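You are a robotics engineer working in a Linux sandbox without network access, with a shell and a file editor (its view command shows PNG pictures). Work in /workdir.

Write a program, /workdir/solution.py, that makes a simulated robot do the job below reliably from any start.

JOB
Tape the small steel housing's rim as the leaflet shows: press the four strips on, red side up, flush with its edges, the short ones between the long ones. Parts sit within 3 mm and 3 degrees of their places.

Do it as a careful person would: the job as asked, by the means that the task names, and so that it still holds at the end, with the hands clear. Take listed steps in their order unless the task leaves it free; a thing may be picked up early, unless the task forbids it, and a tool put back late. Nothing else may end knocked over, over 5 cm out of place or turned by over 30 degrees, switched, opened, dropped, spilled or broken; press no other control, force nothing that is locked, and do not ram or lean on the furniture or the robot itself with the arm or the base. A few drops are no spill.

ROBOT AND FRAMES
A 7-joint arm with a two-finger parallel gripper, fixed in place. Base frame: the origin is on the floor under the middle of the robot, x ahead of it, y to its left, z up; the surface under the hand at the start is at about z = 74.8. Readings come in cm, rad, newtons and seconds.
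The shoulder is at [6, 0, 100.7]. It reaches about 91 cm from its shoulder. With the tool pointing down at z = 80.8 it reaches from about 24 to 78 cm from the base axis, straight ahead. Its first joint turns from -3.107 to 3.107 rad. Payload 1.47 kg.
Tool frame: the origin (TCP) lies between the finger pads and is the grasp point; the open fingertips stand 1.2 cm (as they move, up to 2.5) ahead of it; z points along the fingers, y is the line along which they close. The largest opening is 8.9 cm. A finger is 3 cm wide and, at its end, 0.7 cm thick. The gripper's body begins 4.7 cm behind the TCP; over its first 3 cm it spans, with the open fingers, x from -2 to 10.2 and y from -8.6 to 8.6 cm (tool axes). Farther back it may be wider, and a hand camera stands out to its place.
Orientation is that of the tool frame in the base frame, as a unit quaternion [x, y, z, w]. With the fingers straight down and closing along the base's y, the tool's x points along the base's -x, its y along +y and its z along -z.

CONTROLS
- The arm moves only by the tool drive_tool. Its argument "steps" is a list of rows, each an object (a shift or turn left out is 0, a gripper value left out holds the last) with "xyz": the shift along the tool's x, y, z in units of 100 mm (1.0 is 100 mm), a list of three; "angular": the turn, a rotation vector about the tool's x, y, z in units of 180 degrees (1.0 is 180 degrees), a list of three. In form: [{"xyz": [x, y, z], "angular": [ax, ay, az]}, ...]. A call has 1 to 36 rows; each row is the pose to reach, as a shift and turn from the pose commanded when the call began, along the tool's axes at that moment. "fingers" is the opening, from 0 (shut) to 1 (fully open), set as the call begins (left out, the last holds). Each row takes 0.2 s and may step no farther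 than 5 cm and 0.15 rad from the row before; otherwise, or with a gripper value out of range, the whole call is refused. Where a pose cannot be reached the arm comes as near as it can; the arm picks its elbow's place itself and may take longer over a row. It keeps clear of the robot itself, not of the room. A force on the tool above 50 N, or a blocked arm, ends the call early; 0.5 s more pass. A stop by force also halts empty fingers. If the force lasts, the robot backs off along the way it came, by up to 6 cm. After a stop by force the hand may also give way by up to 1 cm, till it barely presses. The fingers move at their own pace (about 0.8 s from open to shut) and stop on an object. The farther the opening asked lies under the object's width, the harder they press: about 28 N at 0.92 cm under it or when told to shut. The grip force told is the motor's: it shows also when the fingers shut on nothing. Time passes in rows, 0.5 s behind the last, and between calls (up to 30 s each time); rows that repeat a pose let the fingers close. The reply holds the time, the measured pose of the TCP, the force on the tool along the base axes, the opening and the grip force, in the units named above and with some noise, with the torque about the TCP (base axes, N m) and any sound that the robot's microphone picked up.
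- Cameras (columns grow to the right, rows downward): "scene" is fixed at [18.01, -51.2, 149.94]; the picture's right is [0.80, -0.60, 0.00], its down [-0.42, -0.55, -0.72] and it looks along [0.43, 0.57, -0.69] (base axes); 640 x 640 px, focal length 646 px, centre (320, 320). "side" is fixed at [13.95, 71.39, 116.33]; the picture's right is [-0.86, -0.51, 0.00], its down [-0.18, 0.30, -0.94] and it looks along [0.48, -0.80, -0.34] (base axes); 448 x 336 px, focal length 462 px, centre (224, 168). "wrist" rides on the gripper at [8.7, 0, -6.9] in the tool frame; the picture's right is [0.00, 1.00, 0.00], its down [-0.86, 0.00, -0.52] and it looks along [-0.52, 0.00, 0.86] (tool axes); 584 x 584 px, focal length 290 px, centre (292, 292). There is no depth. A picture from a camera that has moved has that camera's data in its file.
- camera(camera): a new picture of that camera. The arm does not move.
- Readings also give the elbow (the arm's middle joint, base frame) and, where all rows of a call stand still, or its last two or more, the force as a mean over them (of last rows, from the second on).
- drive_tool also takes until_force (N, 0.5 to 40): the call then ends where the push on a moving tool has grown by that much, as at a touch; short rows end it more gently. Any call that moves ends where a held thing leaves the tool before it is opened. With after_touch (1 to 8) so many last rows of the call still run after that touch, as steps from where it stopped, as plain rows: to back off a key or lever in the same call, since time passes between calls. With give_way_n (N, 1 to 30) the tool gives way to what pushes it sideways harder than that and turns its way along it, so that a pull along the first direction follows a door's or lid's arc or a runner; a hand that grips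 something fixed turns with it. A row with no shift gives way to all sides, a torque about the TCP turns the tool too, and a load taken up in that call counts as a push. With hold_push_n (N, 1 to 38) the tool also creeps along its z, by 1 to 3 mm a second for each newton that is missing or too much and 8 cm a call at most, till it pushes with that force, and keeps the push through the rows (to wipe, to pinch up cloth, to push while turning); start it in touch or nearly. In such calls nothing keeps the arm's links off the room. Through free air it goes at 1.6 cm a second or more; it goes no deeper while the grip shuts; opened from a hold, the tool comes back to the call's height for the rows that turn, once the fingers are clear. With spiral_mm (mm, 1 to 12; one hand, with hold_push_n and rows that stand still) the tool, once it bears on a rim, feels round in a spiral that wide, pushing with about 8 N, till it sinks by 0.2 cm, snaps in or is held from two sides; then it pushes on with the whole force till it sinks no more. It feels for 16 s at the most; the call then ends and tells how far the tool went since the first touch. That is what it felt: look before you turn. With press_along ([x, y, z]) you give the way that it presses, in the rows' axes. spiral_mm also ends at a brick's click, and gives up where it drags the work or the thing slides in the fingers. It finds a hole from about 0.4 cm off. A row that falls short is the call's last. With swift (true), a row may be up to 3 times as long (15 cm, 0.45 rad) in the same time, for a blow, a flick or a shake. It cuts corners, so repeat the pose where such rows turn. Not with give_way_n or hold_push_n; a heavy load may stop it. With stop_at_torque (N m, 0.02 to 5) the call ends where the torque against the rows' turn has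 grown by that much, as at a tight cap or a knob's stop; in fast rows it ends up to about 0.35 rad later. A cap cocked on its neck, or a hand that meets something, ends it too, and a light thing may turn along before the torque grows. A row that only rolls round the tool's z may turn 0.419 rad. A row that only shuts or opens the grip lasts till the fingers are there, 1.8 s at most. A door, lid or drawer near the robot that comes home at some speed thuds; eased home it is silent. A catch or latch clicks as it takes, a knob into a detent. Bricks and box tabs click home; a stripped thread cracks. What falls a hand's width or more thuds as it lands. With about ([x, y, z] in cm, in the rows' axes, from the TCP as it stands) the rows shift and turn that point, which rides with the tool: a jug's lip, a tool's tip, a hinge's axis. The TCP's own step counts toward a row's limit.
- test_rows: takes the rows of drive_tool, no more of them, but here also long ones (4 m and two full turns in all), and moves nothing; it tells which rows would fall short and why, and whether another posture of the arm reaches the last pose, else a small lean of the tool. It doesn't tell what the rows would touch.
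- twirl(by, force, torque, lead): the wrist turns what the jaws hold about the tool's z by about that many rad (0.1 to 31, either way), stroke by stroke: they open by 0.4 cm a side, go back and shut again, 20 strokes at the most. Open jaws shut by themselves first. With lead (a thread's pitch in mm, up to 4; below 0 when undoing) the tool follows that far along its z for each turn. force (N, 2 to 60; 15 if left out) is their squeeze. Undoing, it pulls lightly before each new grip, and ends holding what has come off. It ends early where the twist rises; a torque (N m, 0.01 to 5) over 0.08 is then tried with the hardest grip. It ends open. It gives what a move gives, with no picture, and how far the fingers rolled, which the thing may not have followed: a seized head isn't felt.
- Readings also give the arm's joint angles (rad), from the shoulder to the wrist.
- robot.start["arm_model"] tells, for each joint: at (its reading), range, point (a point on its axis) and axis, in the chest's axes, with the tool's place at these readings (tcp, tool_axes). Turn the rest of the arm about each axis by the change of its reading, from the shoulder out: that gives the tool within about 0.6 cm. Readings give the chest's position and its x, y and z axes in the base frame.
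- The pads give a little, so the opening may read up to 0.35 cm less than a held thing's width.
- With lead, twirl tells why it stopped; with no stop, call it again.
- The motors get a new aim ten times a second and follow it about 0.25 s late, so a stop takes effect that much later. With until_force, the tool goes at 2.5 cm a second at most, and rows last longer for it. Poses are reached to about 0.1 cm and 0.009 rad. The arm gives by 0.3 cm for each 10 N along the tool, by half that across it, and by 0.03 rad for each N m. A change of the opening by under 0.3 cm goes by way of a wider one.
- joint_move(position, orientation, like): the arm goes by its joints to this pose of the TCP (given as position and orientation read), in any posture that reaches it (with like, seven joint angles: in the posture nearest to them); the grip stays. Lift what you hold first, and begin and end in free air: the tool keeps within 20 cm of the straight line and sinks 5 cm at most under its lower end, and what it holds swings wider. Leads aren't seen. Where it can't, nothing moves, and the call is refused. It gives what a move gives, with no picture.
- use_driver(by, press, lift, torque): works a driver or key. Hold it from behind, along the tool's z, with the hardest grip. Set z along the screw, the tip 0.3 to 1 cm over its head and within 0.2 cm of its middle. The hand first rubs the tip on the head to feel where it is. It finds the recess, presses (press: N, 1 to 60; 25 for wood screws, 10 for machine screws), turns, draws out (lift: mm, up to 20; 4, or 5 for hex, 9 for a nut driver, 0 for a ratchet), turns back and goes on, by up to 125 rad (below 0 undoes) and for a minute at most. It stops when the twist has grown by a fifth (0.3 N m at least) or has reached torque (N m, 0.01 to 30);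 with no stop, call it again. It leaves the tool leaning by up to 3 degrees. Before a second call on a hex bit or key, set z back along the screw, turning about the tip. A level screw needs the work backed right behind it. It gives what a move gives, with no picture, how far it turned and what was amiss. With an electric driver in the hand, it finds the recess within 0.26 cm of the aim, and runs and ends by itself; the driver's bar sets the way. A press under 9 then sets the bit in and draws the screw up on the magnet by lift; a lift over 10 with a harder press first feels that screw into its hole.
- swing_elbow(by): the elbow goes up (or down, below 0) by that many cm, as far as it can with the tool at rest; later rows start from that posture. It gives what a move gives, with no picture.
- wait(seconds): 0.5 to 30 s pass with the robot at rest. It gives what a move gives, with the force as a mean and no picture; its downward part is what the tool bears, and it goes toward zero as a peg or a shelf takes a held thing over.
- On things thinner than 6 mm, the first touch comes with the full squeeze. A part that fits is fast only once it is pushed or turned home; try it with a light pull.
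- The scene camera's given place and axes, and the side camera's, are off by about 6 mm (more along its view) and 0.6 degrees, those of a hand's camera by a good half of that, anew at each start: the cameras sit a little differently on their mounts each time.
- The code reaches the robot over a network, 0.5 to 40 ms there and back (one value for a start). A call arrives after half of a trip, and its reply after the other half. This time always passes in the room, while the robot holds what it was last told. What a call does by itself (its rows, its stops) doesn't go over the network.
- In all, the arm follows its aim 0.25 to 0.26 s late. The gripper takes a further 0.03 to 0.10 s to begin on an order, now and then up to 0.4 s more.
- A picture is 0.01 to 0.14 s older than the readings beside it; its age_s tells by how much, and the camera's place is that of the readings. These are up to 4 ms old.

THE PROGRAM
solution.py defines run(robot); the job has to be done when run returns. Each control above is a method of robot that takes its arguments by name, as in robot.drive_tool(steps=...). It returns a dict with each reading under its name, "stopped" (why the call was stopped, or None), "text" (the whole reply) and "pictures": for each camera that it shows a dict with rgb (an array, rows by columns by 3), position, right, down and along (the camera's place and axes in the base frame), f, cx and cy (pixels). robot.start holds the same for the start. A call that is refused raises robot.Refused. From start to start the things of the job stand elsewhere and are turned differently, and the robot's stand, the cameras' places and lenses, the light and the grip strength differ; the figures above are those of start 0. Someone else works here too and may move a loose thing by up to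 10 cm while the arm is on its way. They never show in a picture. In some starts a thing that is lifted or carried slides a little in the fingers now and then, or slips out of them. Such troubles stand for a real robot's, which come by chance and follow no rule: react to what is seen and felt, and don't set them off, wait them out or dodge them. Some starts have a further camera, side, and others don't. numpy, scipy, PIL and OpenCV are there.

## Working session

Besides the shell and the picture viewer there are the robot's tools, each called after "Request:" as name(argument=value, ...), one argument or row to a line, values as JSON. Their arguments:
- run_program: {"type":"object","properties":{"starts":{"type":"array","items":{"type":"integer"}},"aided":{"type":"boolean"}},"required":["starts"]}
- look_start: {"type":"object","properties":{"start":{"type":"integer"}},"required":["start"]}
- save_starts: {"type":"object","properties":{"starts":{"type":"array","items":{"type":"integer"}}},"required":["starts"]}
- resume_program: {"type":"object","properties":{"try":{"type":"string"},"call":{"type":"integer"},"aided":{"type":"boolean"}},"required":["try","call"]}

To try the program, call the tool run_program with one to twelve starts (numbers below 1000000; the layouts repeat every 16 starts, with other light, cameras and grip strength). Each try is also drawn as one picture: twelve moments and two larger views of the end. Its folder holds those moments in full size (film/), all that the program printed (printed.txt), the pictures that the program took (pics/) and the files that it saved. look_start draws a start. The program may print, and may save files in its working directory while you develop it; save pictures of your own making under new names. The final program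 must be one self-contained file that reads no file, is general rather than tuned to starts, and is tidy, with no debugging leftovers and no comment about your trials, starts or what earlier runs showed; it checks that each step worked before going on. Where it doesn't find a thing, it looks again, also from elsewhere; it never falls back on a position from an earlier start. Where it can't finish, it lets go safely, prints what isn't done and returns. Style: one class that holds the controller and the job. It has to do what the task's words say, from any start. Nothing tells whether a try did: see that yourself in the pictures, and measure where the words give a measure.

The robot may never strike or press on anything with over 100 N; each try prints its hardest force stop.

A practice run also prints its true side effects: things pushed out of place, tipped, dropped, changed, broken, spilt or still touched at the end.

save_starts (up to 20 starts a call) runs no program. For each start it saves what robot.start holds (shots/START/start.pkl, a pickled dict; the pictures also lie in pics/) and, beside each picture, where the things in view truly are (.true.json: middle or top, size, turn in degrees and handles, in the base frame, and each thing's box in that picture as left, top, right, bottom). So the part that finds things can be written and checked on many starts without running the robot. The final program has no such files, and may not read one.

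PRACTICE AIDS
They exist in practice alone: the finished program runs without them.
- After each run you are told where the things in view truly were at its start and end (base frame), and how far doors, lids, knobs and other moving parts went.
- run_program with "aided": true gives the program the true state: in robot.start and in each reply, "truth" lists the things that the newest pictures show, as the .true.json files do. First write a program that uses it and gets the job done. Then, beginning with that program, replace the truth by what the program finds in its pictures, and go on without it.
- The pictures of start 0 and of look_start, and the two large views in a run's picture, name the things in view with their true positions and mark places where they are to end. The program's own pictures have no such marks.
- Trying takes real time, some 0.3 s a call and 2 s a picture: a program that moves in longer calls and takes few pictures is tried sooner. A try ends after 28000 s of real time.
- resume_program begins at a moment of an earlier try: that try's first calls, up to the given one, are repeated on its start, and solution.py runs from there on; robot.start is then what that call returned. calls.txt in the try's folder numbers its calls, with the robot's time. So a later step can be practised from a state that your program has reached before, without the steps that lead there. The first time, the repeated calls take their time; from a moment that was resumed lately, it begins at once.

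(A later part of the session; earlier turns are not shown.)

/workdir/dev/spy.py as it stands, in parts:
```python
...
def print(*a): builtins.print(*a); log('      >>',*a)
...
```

```bash
cd /workdir && sed -n 420,830p solution.py
```

```text
        self.fingers(0.)
        self.approach(top + 1.2 * UP, axes)
        self.touch(-1.9 * UP)
        self.follow([(self.position + WIDE * (np.sin(angle) * way - (1 - np.cos(angle)) * UP), axes)
                     for angle in np.linspace(.1, 1.2, 16)], until_force=12.)
        return self.release()

    def unroll(self, length, free, pitch, sign):
        """Lay a hanging strip out in front of the housing, drawing it along so that its end cannot fold under."""
        heading = self.facing(self.housing[3])
        axes, way = upright(heading, pitch), sign * upright(heading)[:, 0]
        middle = self.world([0., -HALF[1] - 12, -DEPTH])
        foot = middle - length / 2 * way - self.corner(np.zeros(3), axes)
        self.rise(free + 1)
        self.travel(np.r_[foot[:2], self.position[2]], upright(heading), step=2.)
        self.travel(foot + (free + 2) * UP, axes, step=1.5)
        self.hints[length][-1] = middle, heading, 12 + .8 * length
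        self.follow([(foot + (free - 4.5) * share * way + (free - (free - 5.5) * share ** 2) * UP, axes)
                     for share in np.linspace(0, 1, 24)], until_force=8.)
        return self.release()

    # ---- Laying a strip

    def carry(self, hold, place):
        """Bring the strip over its place and lower it on a curve, so that its hanging ends land where they belong."""
        position, axes, tail = self.plan_lay(hold, place)
        longer = hold.length / 2 + abs(hold.arcs.mean())
        hang = longer * np.interp(longer, (5.7, 10., 17.6), (.15, .6, .95))
        slack = min(2.6 * abs(hold.arcs.mean()), hang ** 2 / longer * .75)
        top = np.clip((self.position[2] - position[2] - .7) / hang, .3, 1)
        if (np.linalg.norm(position + slack * top ** 2 * tail + (.7 + top * hang) * UP - self.position) > 3.5
                or Rotation.from_matrix(self.axes.T @ axes).magnitude() > .14):
            top = 1.
            self.rise(hang + 1.5)
            level = self.position[2]
            start = position + slack * tail + (hang + 1.5) * UP
            for point, turned in self.route(start, place):
                pose = axes if turned else self.axes
                self.travel(self.within_reach(np.r_[self.world([*point, 0])[:2], level], pose), pose, step=2.)
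            self.travel(self.within_reach(start, axes), axes, step=2.)
        self.follow([(self.within_reach(position + slack * share ** 2 * tail + (.7 + share * hang) * UP, axes), axes)
                     for share in np.linspace(top, 0, 6 + int(1.2 * hang))])
        self.travel(position + .25 * UP, axes)
        self.settle(position + .25 * UP, axes)
        self.release()

    def plan_lay(self, hold, place):
        """The pose at which the held strip covers its place, and the way in which its longer part points."""
        side = -np.sign(hold.arcs.mean()) or 1.
        end = -1 if side > 0 else 0
        chord = side * (hold.points[-1] - hold.points[0])
        best = np.inf, None
        for heading in wrap(place.heading + np.array([0, np.pi])):
            for pitch in np.radians(np.arange(-40, 41, 5)):
                axes = upright(heading, pitch)
                forward = upright(heading)[:, 0]
                slope = np.arctan2(-(axes @ chord)[2], side * (axes @ chord) @ forward)
                lift = -self.corner(np.zeros(3), axes)[2]
                outlet = axes @ hold.points[end]
                bow = (lift + outlet[2] - THICK) * np.tan(max(slope, 0) / 2)
                position = place.centre + (hold.arcs[end] - outlet @ forward + side * bow) * forward + lift * UP
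                cost = (abs(pitch) + 3 * max(0, slope - hold.droop, -slope - .05 * (hold.droop > 0))
                        + .2 * self.swing(axes) + 9 * (abs(heading - np.arctan2(position[1], position[0])) > 2.5))
                if cost < best[0] and self.reaches(position + 6 * UP, axes) and self.clearance(position, axes) > .5:
                    best = cost, (position, axes, side * forward)
        if best[1] is None:
            raise LookupError('its place is out of reach')
        return best[1]

    def route(self, goal, place):
        """Waypoints that keep the strip off the housing's opening, each with whether the hand has turned by then."""
        here, there = self.local(self.position)[:2], self.local(goal)[:2]
        lane = -HALF[1] - 10
        detour = [((here[0], lane), False), ((there[0], lane), True)]
        if (abs(here) < HALF + 2).all():
            return []
        if place.length == LONG:
            line = here + np.linspace(0, .9, 30)[:, None] * (there - here)
            return detour if there[1] < 0 and (abs(line) < HALF - RIM + [0, .5]).all(axis=1).any() else []
        if here[1] > -HALF[1] and here[0] * np.sign(there[0]) > HALF[0]:
            return [(there, False)]
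        if here[1] > HALF[1] and abs(here[0]) < HALF[0] + 2:
            return [((there[0], here[1]), True)]
        return detour

    # ---- Finding the housing

    def find_housing(self, height=None):
        """Spot the housing, feel its height, and fit it and the camera's mounting to pictures from all round."""
        for view in self.housing_views():
            self.mount = np.zeros(6)
            spotted = self.spot_housing(view)
            if spotted is None:
                continue
            self.housing = spotted
            self.housing[3] -= np.pi * (self.local(SHOULDER)[1] > 0)
            across = self.facing(self.housing[3] + np.pi / 2, 0.)
            self.home(self.within_reach(np.r_[self.housing[:2], TABLE + 32], upright(across)), across)
            views = self.look(self.housing[:3], across, 26., [0.])
            closer = self.spot_housing(views[0])
            if closer is None:
                continue
            closer[3] -= np.pi * round((closer[3] - self.housing[3]) / np.pi)
            self.housing, match = self.fit_housing(views, closer, (1., .6, .3))
            if match < .6:
                continue
            centre, aside = self.housing[:3], 5 * upright(across)[:, 1]
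            views += self.look(centre, across - np.pi / 2, 31., (-.3, .25))
            views += self.look(centre + aside, across - np.pi / 2, 17., [-.1])
            views += self.look(centre, across, 26., (-.35, .35))
            level = self.feel_rim(across) if height is None else height
            views += self.look(centre - aside, across + np.pi / 2, 17., [-.1])
            views += self.look(centre, across + np.pi / 2, 31., (-.3, .25))
            self.housing, match = self.fit_housing(views, self.housing, (.9, .5, .25, .12, .1), level)
            if match > (.84 if height is None else .5) and level is not None:
                return self.mark_out()
        raise LookupError('the housing was not found')

    def housing_views(self):
        """The pictures of the start, then new ones from several places over the bench."""
        if self.housing is None:
            yield from (self.view(self.robot.start['pictures'][name]) for name in ('scene', 'wrist'))
        for position in ((52., 0.), (48., -22.), (48., 22.), (36., 0.)):
            self.home(np.r_[position, TABLE + 35], 0.)
            yield self.view(self.robot.camera(camera='scene')['pictures']['scene'])
            yield self.snap()

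    def spot_housing(self, view):
        """Search one picture for a level frame of the rim's size; return its rough pose, or None."""
        cell, size, pad, level = .33, 300, 55, TABLE + 8
        image = cv2.GaussianBlur(cv2.cvtColor(view.rgb, cv2.COLOR_RGB2LAB).astype(np.float32), (0, 0), 1.2)
        scales = np.exp(np.arange(-.3, .3, .025))
        scales = scales[abs((view.eye[2] - level) * (1 - 1 / scales)) < 6]
        best = 0, None
        for heading in np.radians(np.arange(0, 180, 4)):
            grid, plan = self.plan_view(view, image, np.array([55., 0., level]), heading, cell, size)
            lines = []
            for half, flat in zip(HALF, (plan, plan.transpose(1, 0, 2))):
                edge = np.linalg.norm(cv2.blur(np.nan_to_num(flat[2:] - flat[:-2]), (7, 1)), axis=2)
                edge = cv2.blur(edge / (edge + 8), (int(1.8 * (half - RIM) / cell) | 1, 1))
                lines.append(np.pad(edge, ((pad + 1, pad + 1), (0, 0))))
            for scale in scales:
                sides = []
                for axis in (0, 1):
                    for sign in (-1, 1):
                        outer, inner, between = (
                            lines[axis][pad + sign * round((HALF[1 - axis] - inset) * scale / cell):][:size]
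                            for inset in (0, RIM, RIM / 2))
                        side = np.sqrt(abs(outer * inner)) - between
                        sides.append(side.T if axis else side)
                score = np.mean(sides, axis=0) + np.min(sides, axis=0)
                if score.max() > best[0]:
                    row, column = np.unravel_index(score.argmax(), score.shape)
                    best = score.max(), np.r_[view.eye + (grid @ [column, row, 1] - view.eye) / scale, heading]
        return best[1] if best[0] > .7 else None

    def feel_rim(self, heading):
        """The height at which the fingertips meet the rim, or None."""
        self.fingers(.5)
        self.travel(self.world([0, RIM / 2 - HALF[1], TIP + 5]), upright(heading))
        self.travel(self.position - 3 * UP)
        touched = self.touch(-4 * UP, step=.15)
        height = self.position[2] - TIP
        self.travel(self.position + 4 * UP)
        self.fingers(OPEN)
        return height if touched else None

    def fit_housing(self, views, housing, reaches, height=None):
        """Refine the housing's pose and the camera's mounting; return the pose and how well the edges agree."""
        rim = self.rim_outline()
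        outlines = [self.aligned(view, self.placed(rim, housing)) for view in views]
        for reach in reaches:
            edges = [self.trace(view, view.colour, outline, reach) for view, outline in zip(views, outlines)]

            def misfit(values):
                points = self.placed(rim, values[:4])[0]
                return np.r_[self.errors(views, edges, points, reach, values[10], values[4:10]),
                             values[4:] / [.3, .3, .6, .005, .005, .005, .3],
                             0 if height is None else 500 * (values[2] - height)]

            values = least_squares(misfit, np.r_[housing, self.mount, 0], x_scale='jac', max_nfev=20).x
            housing, self.mount = values[:4], values[4:10]
            outlines = [self.placed(rim, housing)] * len(views)
        return housing, self.agreement([self.trace(view, view.colour, outlines[0], .1) for view in views])

    def aligned(self, view, outline):
        """The outline, shifted to where it covers most edges in this one picture."""
        edges = np.linalg.norm(np.gradient(view.colour, axis=(0, 1)), axis=(0, 3))
        edges = cv2.blur(edges / (edges + 6), (3, 3))
        shifts = np.mgrid[-3.5:3.6:.25, -3.5:3.6:.25, -2:2.1:.5].reshape(3, -1).T
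        pixels = self.project(view, outline[0] + shifts[:, None])
        cover = map_coordinates(edges, pixels[..., ::-1].T, order=1).sum(axis=0)
        return outline[0] + shifts[cover.argmax()], outline[1], outline[2]

    def track_housing(self, views, place):
        """Follow the housing's play in its fixture by the bare rim and the strips on it; False if it is lost."""
        rim = self.rim_outline()
        for other in self.taped + [place]:
            apart = abs((self.world(rim[0]) - other.centre) @ turn(other.heading * UP))[:, :2]
            rim = rim[:, (apart > [other.length / 2 + .6, 1.8]).any(axis=1)]
        marks = [(other.outline, [view.redness for view in views]) for other in self.taped if other.outline is not None]
        marks += [(rim, [view.colour for view in views])] * (rim.shape[1] > 0)
        for reach in (.5, .25, .12):
            edges = [[self.trace(view, image, self.placed(outline, self.housing), reach)
                      for view, image in zip(views, images)] for outline, images in marks]

            def misfit(change):
                errors = [self.errors(views, traced, self.placed(outline, self.housing + change)[0], reach, 0)
                          for traced, (outline, _) in zip(edges, marks)]
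                return np.concatenate(errors + [change / [.2, .2, 1e-4, .02]])

            self.housing = self.housing + least_squares(misfit, np.zeros(4), x_scale='jac', max_nfev=12).x
        self.mark_out()
        return all(self.agreement(sum(edges, []), way) > .3 for way in upright(self.housing[3]).T[:2])

    def mark_out(self):
        for place in self.places:
            place.centre, place.heading = self.world([*place.spot, 0]), self.housing[3] + place.angle

    @staticmethod
    def rim_outline():
        """Points on the rim's outer and inner edges, with their tangents and outward directions."""
        rows = []
        for half, side in ((HALF, 1), (HALF - RIM, -1)):
            for axis in (0, 1):
                tangent, outward = np.eye(3)[axis], np.eye(3)[1 - axis]
                rows += [(run * tangent + sign * half[1 - axis] * outward, tangent, side * sign * outward)
                         for sign in (-1, 1) for run in np.linspace(.6 - half[axis], half[axis] - .6, 24)]
        return np.array(rows).transpose(1, 0, 2)

    @staticmethod
    def placed(outline, housing):
        points, tangents, outward = outline @ turn(housing[3] * UP).T
        return points + housing[:3], tangents, outward

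    def local(self, points):
        return (points - self.housing[:3]) @ turn(self.housing[3] * UP)

    def world(self, points):
        return self.housing[:3] + np.asarray(points, float) @ turn(self.housing[3] * UP).T

    def ground(self, points):
        """The height of what stands under the points: bench, fixture, housing, or the leaflet behind it."""
        local = self.local(points)
        beyond = (abs(local[..., :2]) - HALF).max(axis=-1)
        height = np.select([beyond < -RIM - .3, beyond < .3, beyond < 2.8], [1.4 - DEPTH, .2, 1.2 - DEPTH], self.floor)
        leaflet = np.where(abs(local[..., 0]) < 34, 1.4 * (local[..., 1] - HALF[1] - 4.5), 0) - DEPTH
        return self.housing[2] + np.maximum(height, leaflet)

    def hidden(self, view, points):
        """Which of the points the housing hides from the camera."""
        eye, points = self.local(self.camera(view)[0]), self.local(points)
        way = (eye - points) * (np.maximum(-points[:, 2], 0) / (eye[2] - points[:, 2]))[:, None]
        over = [(abs(points + share * way)[:, :2] < HALF + .1).all(axis=1) for share in np.linspace(0, 1, 8)]
        through = (abs(points + way)[:, :2] < HALF - RIM - .1).all(axis=1)
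        return (points[:, 2] < -.4) & np.any(over, axis=0) & ~(over[0] & through)

    # ---- Finding strips. A strip's shape is its middle, heading and roll, followed by the slope of each link.

    def find_strip(self, length):
        """Look from one station after another, and closer at anything doubtful, for a loose strip of this length."""
        doubted, fallback = [], None
        for spot, heading, height in self.stations(length):
            for _ in range(3):
                views = self.look(spot, self.facing(heading), height)
                strips = [strip for strip in self.find_red(views, spot)
                          if (strip.length == length if strip.sure else not self.among(strip, doubted, 1.))]
                strips = [strip for strip in strips or self.find_fallen(views, spot, length)
                          if self.tries(strip.shape[:3], self.given_up, 1.5) < 2]
                if not strips:
                    break
                strips.sort(key=lambda strip: (self.among(strip, self.racked[length], 1.5), not strip.sure,
                                               np.hypot(*strip.shape[:2])))
                strip = strips[0]
                if strip.sure:
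                    return self.remember(strip, strips)
                doubted.append(strip)
                if strip.length == length and strip.share > .6 and any(strip.ends):
                    fallback = strip
                spot, heading, height = self.station(strip, length)
            if fallback is not None:
                return self.remember(fallback, [fallback])
        raise LookupError('it is nowhere to be seen within reach of the fingers')

    def stations(self, length):
        """Spot, heading and height to look from: where such strips were seen or lost, then all round the housing."""
        while self.hints[length]:
            yield self.hints[length].pop()
        side = -1 if length == LONG else 1
        spots = [self.world([side * x, y, -4])
                 for x, y in ((27, 2), (-27, 2), (0, -18), (0, 0), (25, -20), (-25, -20))]
        for heading, height in ((self.housing[3], 33.), (self.housing[3] + np.pi / 2, 27.)):
            yield from ((spot, heading, height) for spot in spots)

    def station(self, strip, length):
        nodes = self.chain(strip)[0]
        chord = nodes[-1] - nodes[0]
        return nodes.mean(axis=0), np.arctan2(chord[1], chord[0]), 12 + .8 * length

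    def remember(self, strip, strips):
        """Note where to look for this strip, and for the others that were seen with it."""
        strips = [other for other in strips if other.length == strip.length]
        if not self.racked[strip.length]:
            self.racked[strip.length] = strips
            self.hints[strip.length] += [self.station(other, strip.length) for other in strips
                                         if not self.among(other, [strip], 1.5)]
        self.hints[strip.length].append(self.station(strip, strip.length))
        return strip

    @staticmethod
    def among(strip, others, distance):
        return any(np.linalg.norm(other.shape[:3] - strip.shape[:3]) < distance for other in others)

    def find_red(self, views, spot):
        """The strips round the spot that show their red side."""
        for view in views:
            self.mark_red(view)
        points, weights = self.red_points(views, spot)
        strips = []
        for _ in range(6):
            if len(points) < 30:
                break
            run = self.densest_run(points, weights)
            if run.sum() > 20:
                guesses = self.guesses(views, points[run], weights[run])
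                strips += self.best_of([self.fit_strip(views, guess) for guess in guesses])
            points, weights = points[~run], weights[~run]
        return strips

    def mark_red(self, view):
        """Add each pixel's redness and its depth inside a red patch; -1 marks glare, fingers and finished strips."""
        red, green, blue = view.colour.transpose(2, 0, 1)
        mask = red - np.maximum(green, blue) > .3 * (red + 20)
        glare = ~mask & (red > green - 12) & (red > (np.percentile(red[mask], 60) if mask.any() else 255))
        blind = cv2.morphologyEx(glare.astype(np.uint8), cv2.MORPH_OPEN, np.ones((5, 5)))
        blind[int(self.finger_row(view)):] = 1
        for place in self.taped:
            box = np.array([(-1, -1, 1), (1, -1, 1), (1, 1, 1), (-1, 1, 1)]) * [place.length / 2 + .3, 1.25, THICK]
            corners = self.project(view, place.centre + box @ turn(place.heading * UP).T)
            cv2.fillConvexPoly(blind, np.round(corners).astype(np.int32), 1)
        mask = cv2.morphologyEx((mask | (blind > 0)).astype(np.uint8), cv2.MORPH_CLOSE, np.ones((5, 5)))
        view.redness = red - green
        view.core = np.where(blind, -1, cv2.distanceTransform(mask, cv2.DIST_L2, 3))

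    def core_at(self, view, points):
        return map_coordinates(view.core, self.project(view, points)[:, ::-1].T, order=0, cval=-1.)

    def red_depth(self, views, points):
        """How far inside a red patch each point lies in each view; NaN where that view cannot tell."""
        depths = []
        for view in views:
            eye, axes = self.camera(view)
            depth = self.core_at(view, points) * abs((points - eye) @ axes[:, 2]) / view.focal
            depths.append(np.where((depth < 0) | self.hidden(view, points), np.nan, depth))
        return np.array(depths)

    def red_points(self, views, spot):
        """Points in the room that are red from every side, weighted by how central they are."""
        levels = self.housing[2] + np.arange(-DEPTH - 1.5, 4.5, .3)
        grid = np.arange(-24, 24.1, .4)
        points = np.stack(np.meshgrid(grid + spot[0], grid + spot[1], levels), axis=-1).reshape(-1, 3)
        points = points[(self.local(points)[:, 1] < HALF[1] + 6) | (np.hypot(*points.T[:2]) < 74)]
        points = points[sum(self.core_at(view, points) > 1 for view in views) >= 2]
        depths = self.red_depth(views, points)
        depth = np.nan_to_num(depths, nan=9).min(axis=0)
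        keep = (depth > .35) & (np.isfinite(depths).sum(axis=0) >= 2)
        return points[keep], np.minimum(depth[keep], 1) ** 3

    @staticmethod
    def densest_run(points, weights):
        """Which points make up the densest unbroken band, seen from above."""
        best = 0, None
        for heading in np.radians(np.arange(0, 180, 3)):
            plan = points @ turn(heading * UP)
            cells = ((plan - plan.min(axis=0))[:, :2] / [1, .4]).astype(int)
            density = np.zeros(cells.max(axis=0) + 1)
            np.add.at(density, tuple(cells.T), weights)
            density = cv2.blur(np.sqrt(density), (3, 13), borderType=cv2.BORDER_CONSTANT)
            if density.max() > best[0]:
                best = density.max(), cells - np.unravel_index(density.argmax(), density.shape)
        cells = best[1]
        band = abs(cells[:, 1]) <= 3
        filled = np.unique(cells[band, 0])
        runs = np.split(filled, np.flatnonzero(np.diff(filled) > 4) + 1)
        return band & np.isin(cells[:, 0], min(runs, key=lambda run: abs(run).min()))

    def guesses(self, views, points, weights):
        """Rough strips of either length along a band of red points."""
        flat = np.r_[np.linalg.eigh(np.cov(points[:, :2].T, aweights=weights))[1][:, -1], 0]
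        axis = np.linalg.eigh(np.cov(points.T, aweights=weights ** 2))[1][:, -1]
        bins = np.floor(points @ axis * np.sign(axis @ flat) / 1.5)
        slices = [bins == k for k in np.unique(bins)]
        slices = [part for part in slices if weights[part].sum() > .25 * weights.sum() / len(slices)]
        if len(slices) < 3:
            return []
        spine = np.array([np.average(points[part], axis=0, weights=weights[part] ** 2) for part in slices])
        spine[1:-1] = (spine[:-2] + 2 * spine[1:-1] + spine[2:]) / 4
        outs = spine[[0, -1]] - spine[[2, -3]]
        outs *= 20 / np.linalg.norm(outs, axis=1, keepdims=True)
        spine = np.vstack([spine[0] + outs[0], spine, spine[-1] + outs[1]])
        arc = np.r_[0, np.cumsum(np.linalg.norm(np.diff(spine, axis=0), axis=1))]
        spine = np.column_stack([np.interp(np.arange(0, arc[-1], .1), arc, spine[:, k]) for k in range(3)])
        votes = np.nansum(np.sign(self.red_depth(views, spine) - .02), axis=0) / len(views)
        votes -= .02 * (spine[:, 2] < self.housing[2] - DEPTH - 1)
        windows = [(np.convolve(votes, np.ones(round(length * 10)), 'valid'), length) for length in (LONG, SHORT)]
        strips = []
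        for sums, length in windows:
            if sums.max() > .6 * max(sums.max() for sums, _ in windows):
                nodes = spine[(sums.argmax() + np.linspace(0, length * 10 - 1, LINKS[length] + 1)).astype(int)]
                links = np.diff(nodes, axis=0)
                strips.append(SimpleNamespace(length=length, shape=np.r_[
```

```bash
cd /workdir && sed -n 830,1224p solution.py
```

```text
                strips.append(SimpleNamespace(length=length, shape=np.r_[
                    nodes[len(links) // 2:][:2].mean(axis=0), np.arctan2(flat[1], flat[0]), 0,
                    np.arctan2(links[:, 2], links @ flat)]))
        return strips

    def find_fallen(self, views, spot, length):
        """The strips round the spot that stand on edge or lie red side down on the bench."""
        strips = []
        for bar in self.bars(views, spot, length):
            fits = [self.fit_strip(views, guess, contrast=5.)
                    for guess in (self.straight(length, bar.shape[:3], bar.shape[3]), bar)]
            strips += self.best_of([fit for fit in fits if fit.face[2] < .4
                                    and self.local(self.chain(fit)[0])[:, 2].max() < 2.5 - DEPTH])
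        return strips

    def bars(self, views, spot, length):
        """Straight or bowed lines of this length that stand out from the bench, as rough strips on edge."""
        cell, centre = .25, np.r_[spot[:2], self.housing[2] - DEPTH + .6]
        across, along = cell * np.mgrid[-20:21, -60:61]
        weights = np.select([abs(along) < length / 2, abs(along) < length / 2 + 3], [1., -1.]) * cell / length / 3
        links = (np.arange(LINKS[length]) + .5) / LINKS[length] - .5
        peaks, bars = [], []
        for heading in np.radians(np.arange(0, 180, 3)):
            ridge = 0
            for view in views:
                redness = view.redness[:int(self.finger_row(view))]
                grid, plan = self.plan_view(view, redness, centre, heading, cell, 220)
                crest = cv2.dilate(plan, np.ones((3, 1))) - np.maximum(np.roll(plan, 6, 0), np.roll(plan, -6, 0))
                ridge += np.clip(np.nan_to_num(crest) / 15, 0, 1) / len(views)
            for bend in np.linspace(-.9, .9, 7):
                score = cv2.filter2D(ridge, -1, weights * (abs(across - bend * along ** 2 / length / 2) < 1.5 * cell))
                for _ in range(3):
                    row, column = np.unravel_index(score.argmax(), score.shape)
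                    shape = np.r_[grid @ [column, row, 1], heading, np.pi / 2, -bend * links]
                    peaks.append((score[row, column], SimpleNamespace(length=length, shape=shape)))
                    score[max(0, row - 8):row + 9] = 0
        for score, bar in sorted(peaks, key=lambda peak: -peak[0]):
            if score > .4 and not self.among(bar, bars, length / 3):
                bars.append(bar)
        return bars[:4]

    def fit_strip(self, views, strip, reaches=(.9, .6, .3, .15), contrast=10.):
        """Fit a strip's shape to its edges. match is the share of the visible edge that agrees, share of all of it."""
        def traced(reach):
            outline = self.strip_outline(strip)
            edges = [self.trace(view, view.redness, outline, reach) for view in views]
            for view, edge in zip(views, edges):
                edge.seen &= ~self.hidden(view, outline[0]) & (self.core_at(view, outline[0] - .5 * outline[2]) >= 0)
                edge.found &= edge.seen & (edge.strength > contrast)
                edge.seen &= edge.found | (self.core_at(view, outline[0] + .3 * outline[2]) >= 0)
            return edges

        for reach in reaches:
            edges, before = traced(reach), strip.shape

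            def misfit(values):
                points = self.strip_outline(SimpleNamespace(length=strip.length, shape=values[:-1]))[0]
                return np.r_[self.errors(views, edges, points, reach, values[-1]), values[-1] / .3,
                             2.5 * np.sin(2 * values[4]), 2 * np.diff(values[5:-1]), .5 * (values[:-1] - before)]

            shape = least_squares(misfit, np.r_[before, 0], x_scale='jac', max_nfev=12).x[:-1]
            strip = SimpleNamespace(length=strip.length, shape=shape)
        edges = traced(.1)
        good = np.array([edge.found & (abs(edge.shift) < 1.5) for edge in edges])
        seen = np.array([edge.seen for edge in edges])
        ends = [(good[:, end::2].sum(), seen[:, end::2].sum()) for end in (-6, -5)]
        strip.match = min([good.sum() / max(seen.sum(), 1)] + [(hit + 2) / (count + 2) + .3 for hit, count in ends])
        strip.share = np.mean(good.sum(axis=0) >= min(2, len(views)))
        strip.ends = [hit > 1 for hit, _ in ends]
        strip.sure = all(strip.ends) and min(strip.share, strip.match) > .85
        strip.face = self.red_face(views, strip)
        return strip

    @staticmethod
    def best_of(fits):
        fits = [fit for fit in fits if fit.match > .75 and fit.share > .45]
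        return sorted(fits, key=lambda fit: -fit.match - .3 * fit.share)[:1]

    def red_face(self, views, strip):
        """The way in which the strip's red side faces."""
        nodes, links, side = self.chain(strip)
        normal = np.cross(links.mean(axis=0), side)
        normal /= np.linalg.norm(normal)
        facing = np.array([normal @ (view.eye - strip.shape[:3]) for view in views])
        sign = np.sign(facing[abs(facing).argmax()])
        redness = [np.median(map_coordinates(view.redness, self.project(view, nodes[1:-1])[:, ::-1].T, order=1))
                   for view, seen in zip(views, sign * facing) if seen > .6 * abs(facing).max()]
        return sign * normal * (1 if max(redness) > 35 else -1)

    @staticmethod
    def straight(length, middle, heading):
        return SimpleNamespace(length=length, shape=np.r_[middle, heading, np.zeros(LINKS[length] + 1)])

    @staticmethod
    def chain(strip):
        """The ends of a strip's links, their directions, and the direction across the strip."""
        heading, roll, slopes = strip.shape[3], strip.shape[4], strip.shape[5:]
        axes = turn(heading * UP) @ turn([roll, 0, 0])
        links = np.cos(slopes)[:, None] * axes[:, 0] + np.sin(slopes)[:, None] * axes[:, 2]
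        nodes = np.vstack([np.zeros(3), np.cumsum(links, axis=0)]) * strip.length / len(links)
        return nodes - nodes[len(links) // 2:][:2].mean(axis=0) + strip.shape[:3], links, axes[:, 1]

    def spine(self, strip):
        """Distances along a strip from its middle, a millimetre apart, and the points there."""
        nodes = self.chain(strip)[0]
        arcs = np.arange(-strip.length / 2, strip.length / 2 + .01, .1)
        knots = np.linspace(-strip.length / 2, strip.length / 2, len(nodes))
        return arcs, np.column_stack([np.interp(arcs, knots, nodes[:, k]) for k in range(3)])

    def strip_outline(self, strip):
        """Points on a strip's long edges and, last, three on either end, with tangents and outward directions."""
        nodes, links, side = self.chain(strip)
        spine = np.concatenate([nodes[:-1] + share * np.diff(nodes, axis=0) for share in (.15, .38, .62, .85)])
        tips = np.concatenate([nodes[[0, -1]] + share * WIDE * side for share in (-.25, 0, .25)])
        points = np.vstack([spine + side * WIDE / 2, spine - side * WIDE / 2, tips])
        tangents = np.vstack([np.tile(links, (8, 1)), np.tile(side, (6, 1))])
        outward = np.vstack([np.repeat([side, -side], len(spine), axis=0), np.tile([-links[0], links[-1]], (3, 1))])
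        return np.array([points, tangents, outward])

    # ---- Pictures

    def look(self, target, heading, height, asides=(-.3, 0., .3)):
        """Pictures of the target from this high above it, each from a share of that height to one side."""
        height = max(height, self.housing[2] + 17 - target[2])
        outward = np.sign(upright(heading)[:, 1] @ (target - SHOULDER))
        for shift in (0, .1, .2, .3, .4):
            poses = [self.viewpoint(target, heading, height, (aside - shift * outward) * height,
                                    (-.28, .28, -.15, .15, 0) if 0 < k < len(asides) - 1 else (0, .15, -.15, .3, -.3))
                     for k, aside in enumerate(asides)]
            if all(self.reaches(*pose) for pose in poses):
                break
        self.rise()
        if np.linalg.norm(poses[-1][0] - self.position) < np.linalg.norm(poses[0][0] - self.position):
            poses.reverse()
        views = []
        for position, axes in poses:
            if self.move(self.within_reach(position, axes), axes) and np.linalg.norm(self.reply['force']) > 8:
                raise RuntimeError('the hand met something on its way')
            views.append(self.snap())
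        return views

    def viewpoint(self, target, heading, height, aside, pitches):
        """The first pose, by order of the pitches, that is free and within reach and has the target in view."""
        level = upright(heading)
        eye = height * (UP + .21 * level[:, 0]) + aside * level[:, 1]
        poses = []
        for pitch in pitches:
            for roll in (0, -.2, .2, -.4, .4):
                axes = level @ turn([0, pitch, 0]) @ turn([roll, 0, 0])
                if abs(np.arctan2(aside, height) - roll) < .55:
                    poses.append((target + turn(pitch * level[:, 1]) @ eye - axes @ self.lens, axes))
        return next((pose for pose in poses if self.reaches(*pose) and self.clearance(*pose) > 3), poses[0])

    def snap(self):
        """A picture of the hand camera, placed by the tool's measured pose."""
        view = self.view(self.robot.camera(camera='wrist')['pictures']['wrist'])
        view.eye, view.axes = self.position + self.axes @ self.lens, self.axes @ self.lens_axes
        return view

    def view(self, picture):
        return SimpleNamespace(
            rgb=picture['rgb'], colour=cv2.GaussianBlur(picture['rgb'].astype(np.float32), (0, 0), .7),
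            eye=np.array(picture['position'], float), focal=picture['f'],
            axes=np.column_stack([picture['right'], picture['down'], picture['along']]),
            centre=np.array([picture['cx'], picture['cy']]) - .5, tool=(self.position, self.axes))

    def camera(self, view, mount=None):
        """The camera's place and axes, corrected for how it sits on its mount."""
        mount = self.mount if mount is None else mount
        return view.eye + view.axes @ mount[:3], view.axes @ turn(mount[3:])

    def project(self, view, points, mount=None):
        eye, axes = self.camera(view, mount)
        local = (points - eye) @ axes
        return view.centre + view.focal * local[..., :2] / np.maximum(local[..., 2:], .1)

    def finger_row(self, view):
        """The picture's row from which on the fingers may be in the way."""
        position, axes = view.tool
        return self.project(view, position + axes @ [PAD + .5, 0., TIP])[1]

    def plan_view(self, view, image, centre, heading, cell, size):
        """The level plane round the centre as seen from above, and the matrix from its cells to the room."""
        eye, axes = self.camera(view)
        lens = np.array([[view.focal, 0, view.centre[0]], [0, view.focal, view.centre[1]], [0, 0, 1]]) @ axes.T
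        steps = cell * turn(heading * UP)[:, :2]
        grid = np.c_[steps, centre - steps @ [size / 2, size / 2]]
        return grid, cv2.warpPerspective(image, lens @ (grid - np.outer(eye, [0, 0, 1])), (size, size),
                                         flags=cv2.INTER_LINEAR | cv2.WARP_INVERSE_MAP, borderValue=(np.nan,) * 3)

    def trace(self, view, image, outline, reach):
        """For each point of an outline, the edge in the image that lies within reach of it, to a part of a pixel."""
        points, tangents, outward = outline
        at = self.project(view, points)
        along = self.project(view, points + .05 * tangents) - at
        along /= np.linalg.norm(along, axis=1, keepdims=True) + 1e-9
        normal = along[:, ::-1] * [1, -1]
        spread = np.sum((self.project(view, points + .05 * outward) - at) * normal, axis=1) / .05
        normal *= np.sign(spread)[:, None]
        limit = np.maximum(reach * abs(spread), 2.)
        offsets = np.arange(-np.ceil(min(limit.max(), 30)) - 1.5, np.ceil(min(limit.max(), 30)) + 2, .5)
        grid = (at[:, None, None] + offsets[:, None, None] * normal[:, None, None]
                + np.arange(-2, 3)[:, None] * along[:, None, None])
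        profile = cv2.remap(image, grid.reshape(len(at), -1, 2).astype(np.float32), None, cv2.INTER_CUBIC,
                            borderMode=cv2.BORDER_REPLICATE)
        profile = profile.reshape(len(at), len(offsets), 5, -1).mean(axis=2)
        fall = profile[:, :-2] - profile[:, 2:]
        fall = fall[..., 0] if image.ndim == 2 else np.linalg.norm(fall, axis=2)
        offsets = offsets[2:-2]
        before, here, after = fall[:, :-2], fall[:, 1:-1], fall[:, 2:]
        peaks = (here >= before) & (here > after) & (here > 4) & (abs(offsets) <= limit[:, None])
        merit = peaks * np.sqrt(abs(here)) * (1 - .6 * (offsets / limit[:, None]) ** 2)
        pick = np.arange(len(at)), merit.argmax(axis=1)
        bend = np.minimum((before - 2 * here + after)[pick], -1e-6)
        shift = offsets[pick[1]] + .25 * (before - after)[pick] / bend
        seen = (at > 4).all(axis=1) & (at[:, 0] < image.shape[1] - 4) & (at[:, 1] < self.finger_row(view))
        return SimpleNamespace(pixel=at + shift[:, None] * normal, normal=normal, shift=shift, seen=seen,
                               found=seen & peaks[pick], strength=here[pick], tangents=tangents)

    def errors(self, views, edges, points, reach, bloom, mount=None):
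        """Pixels from the points to their traced edges, less the bloom of a bright face, with outliers damped."""
        errors = np.concatenate([np.sum((self.project(view, points, mount) - edge.pixel) * edge.normal, 1)[edge.found]
                                 for view, edge in zip(views, edges)]) + bloom
        scale = .3 + 3 * reach
        return np.sign(errors) * scale * np.sqrt(np.log1p((errors / scale) ** 2))

    @staticmethod
    def agreement(edges, way=None):
        """The share of an outline's visible points that lie on an edge; with a way, only where it runs that way."""
        seen = [edge.seen & (way is None or abs(edge.tangents @ way) > .7) for edge in edges]
        agree = sum(np.sum(part & edge.found & (abs(edge.shift) < 1.2)) for part, edge in zip(seen, edges))
        return agree / max(1, sum(part.sum() for part in seen))

    # ---- The arm

    def command(self, tool, **arguments):
        try:
            self.note(tool(**arguments))
        except self.robot.Refused as refusal:
            raise RuntimeError(f'a move was refused ({refusal})') from refusal
        return self.reply['stopped']

    def note(self, reply):
        self.reply, self.before = reply, self.position
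        self.position = np.array(reply['position'], float)
        self.axes = Rotation.from_quat(reply['orientation']).as_matrix()

    def follow(self, poses, **options):
        """Drive through poses given in the base frame; return why the call was stopped, if it was."""
        rows = [{'xyz': (self.axes.T @ (position - self.position) / 10).tolist(),
                 'angular': (Rotation.from_matrix(self.axes.T @ axes).as_rotvec() / np.pi).tolist()}
                for position, axes in poses]
        return self.command(self.robot.drive_tool, steps=rows, **options)

    def move(self, position, axes=None, step=3., **options):
        """Drive straight to a pose, turning the way that keeps the wrist within its range."""
        axes = self.axes if axes is None else axes
        while True:
            swing = self.heading(axes) - self.heading(self.axes)
            tilt = Rotation.from_matrix((turn(swing * UP) @ self.axes).T @ axes).as_rotvec()
            way = position - self.position
            count = 1 + int(max(np.linalg.norm(way) / step, (abs(swing) + np.linalg.norm(tilt)) / .12))
            poses = [(self.position + share * way, turn(share * swing * UP) @ self.axes @ turn(share * tilt))
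                     for share in np.arange(1, min(count, 35) + 1) / count]
            stopped = self.follow(poses + poses[-1:], **options)
            if stopped or count <= 35 or np.linalg.norm(self.position - poses[-1][0]) > 1:
                return stopped

    def travel(self, position, axes=None, step=3.):
        """Move through free air, and check that the hand arrived with whatever it carries."""
        axes = self.axes if axes is None else axes
        for _ in range(3):
            stopped = self.move(position, axes, step)
            if self.carrying and not self.holding():
                raise RuntimeError('the strip slipped out of the fingers')
            if np.linalg.norm(self.reply['force']) > 12:
                raise RuntimeError('the hand met something on its way')
            if np.linalg.norm(self.position - position) < 1:
                return
            if stopped and 'left the tool' not in stopped:
                break
        raise RuntimeError('the hand did not get to where it was sent')

    def settle(self, position, axes, slack=.06):
        """Correct the pose until it is within the slack."""
        for _ in range(8):
            error = abs(self.axes.T @ (position - self.position)) / [1.3, 1, 2]
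            twist = abs(Rotation.from_matrix(self.axes.T @ axes).as_rotvec()) / [2, 3, 1]
            if error.max() < slack and twist.max() < slack / 18:
                return
            self.travel(position, axes)

    def approach(self, hover, axes, up=UP):
        """Go to a pose from above, clear of the housing."""
        self.rise()
        above = hover + max(0, self.housing[2] + 3 - self.corner(hover, axes)[2]) * up
        self.travel(self.within_reach(above, axes), axes)
        self.travel(hover, axes, step=2.)
        self.settle(hover, axes, slack=.15)

    def rise(self, height=4.):
        """Lift the fingertips to at least this height over the rim."""
        gap = self.housing[2] + height - self.corner(self.position, self.axes)[2]
        if gap > .5:
            self.travel(self.position + min(gap, 6) * UP, step=1.5)
        if gap > 6.5:
            self.travel(self.within_reach(self.position + (gap - 6) * UP, self.axes), step=1.5)

    def touch(self, way, step=.1):
        """Feel along a shift; True once a second, short push confirms a touch."""
        start = self.position
        for _ in range(3):
            if not self.move(start + way, step=step, until_force=3.):
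                return False
            if self.move(self.position + way * .3 / np.linalg.norm(way), step=.1, until_force=3.):
                return True
        return True

    def bear(self, force):
        """Push down on what is under the fingertips."""
        for _ in range(4):
            self.command(self.robot.drive_tool, steps=[{}] * 4, hold_push_n=force, give_way_n=2.)
            if self.reply['force'][2] > .8 * force:
                return
        raise RuntimeError('the fingers did not come to bear on the strip')

    def home(self, position, heading):
        """Go to an upright pose high over the bench, with the elbow up and the wrist mid-range."""
        bearing = np.arctan2(position[1], position[0])
        try:
            self.command(self.robot.joint_move, position=position.tolist(),
                         orientation=Rotation.from_matrix(upright(heading)).as_quat().tolist(),
                         like=[bearing, .2, 0., 1.8, 0., 1.2, bearing - heading])
        except RuntimeError:
            self.travel(position, upright(heading))

    def fingers(self, width):
        self.command(self.robot.drive_tool, steps=[{}] * 3, fingers=width / SPAN)

    def shut(self, width, **options):
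        self.command(self.robot.drive_tool, steps=[{}] * 4, fingers=width / SPAN, **options)
        return self.holding()

    def holding(self):
        return self.reply['gripper_force'] > 2 and self.reply['width'] > WIDE - .35

    def release(self):
        self.carrying = False
        self.fingers(OPEN + .4)
        self.move(self.position + 3 * UP, step=1.)
        self.fingers(OPEN)

    def facing(self, heading, near=None):
        """The heading or its opposite, whichever is the shorter turn and within the wrist's range."""
        near = self.heading(self.axes) if near is None else near
        bearing = np.arctan2(self.housing[1], self.housing[0])
        return min(wrap(heading + np.array([0, np.pi])),
                   key=lambda option: abs(option - near) + 9 * (abs(option - bearing) > 2.2))

    def swing(self, axes):
        """How far the wrist has to turn to get to these axes."""
        return abs(self.heading(axes) - self.heading(self.axes))

    @staticmethod
    def heading(axes):
        return np.arctan2(axes[0, 1], -axes[1, 1])

    @staticmethod
    def corner(position, axes):
        """The middle between the fingertips' lowest corners."""
        return position + axes @ [-PAD * np.sign(axes[2, 0]), 0., TIP]

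    def clearance(self, position, axes, part=HAND):
        points = position + part @ axes.T
        return np.min(points[:, 2] - self.ground(points))

    @staticmethod
    def reaches(position, axes):
        """Whether the arm's links are long enough for the pose, and it is not too near the base."""
        wrist = position - 24.7 * axes[:, 2] - SHOULDER
        along = wrist @ axes[:, 2]
        across = np.linalg.norm(wrist - along * axes[:, 2])
        return np.hypot(across - 7.6, along) < 63.7 and np.hypot(*position[:2]) > 27

    def within_reach(self, position, axes):
        """The position, drawn in toward the robot as far as it takes to reach it."""
        inward = (SHOULDER - position) * [1, 1, 0]
        for share in np.arange(0, .4, .01):
            if self.reaches(position + share * inward, axes):
                return position + share * inward
        return position


def run(robot):
    Taper(robot).run()
```

```bash
cd /workdir && ls runs/098_start199 && python3 - <<'E'
from PIL import Image, ImageDraw
import glob
fs=sorted(glob.glob('runs/098_*/film.png'))
W=400
im=Image.new('RGB',(W*4,W*3))
for i,f in enumerate(fs):
    a=Image.open(f).convert('RGB')
    c=a.crop((120,600,520,1000))
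    ImageDraw.Draw(c).text((4,4),f.split('/')[1],fill=(255,255,0))
    im.paste(c,((i%4)*W,(i//4)*W))
im.save('dev/m098.png')
print(a.size)
E
grep -n -i -E "stop|force" runs/098_start199/calls.txt | head -20; head -5 runs/098_start199/calls.txt; cat runs/098_start199/printed.txt
```

```text
calls.txt
film
film.png
pics
printed.txt
solution.py
(1280, 1000)
1 2.2 s drive_tool
2 6.2 s joint_move
3 7.3 s drive_tool
4 7.4 s camera
5 11.9 s drive_tool
near long strip: the strip slipped out of the fingers; trying again
near long strip: the strip slipped out of the fingers; trying again
near long strip: it is not flush with the rim; laying it again
near long strip: it is not flush with the rim; laying it again
near long strip: it is not flush with the rim; laying it again
near long strip: it is not flush with the rim; laying it again
near long strip: it is not flush with the rim; laying it again
near long strip: it is not flush with the rim; laying it again
far long strip: the strip slipped out of the fingers; trying again
far long strip: the strip slipped out of the fingers; trying again
right short strip: the hand did not get to where it was sent; trying again
all four strips are on
```

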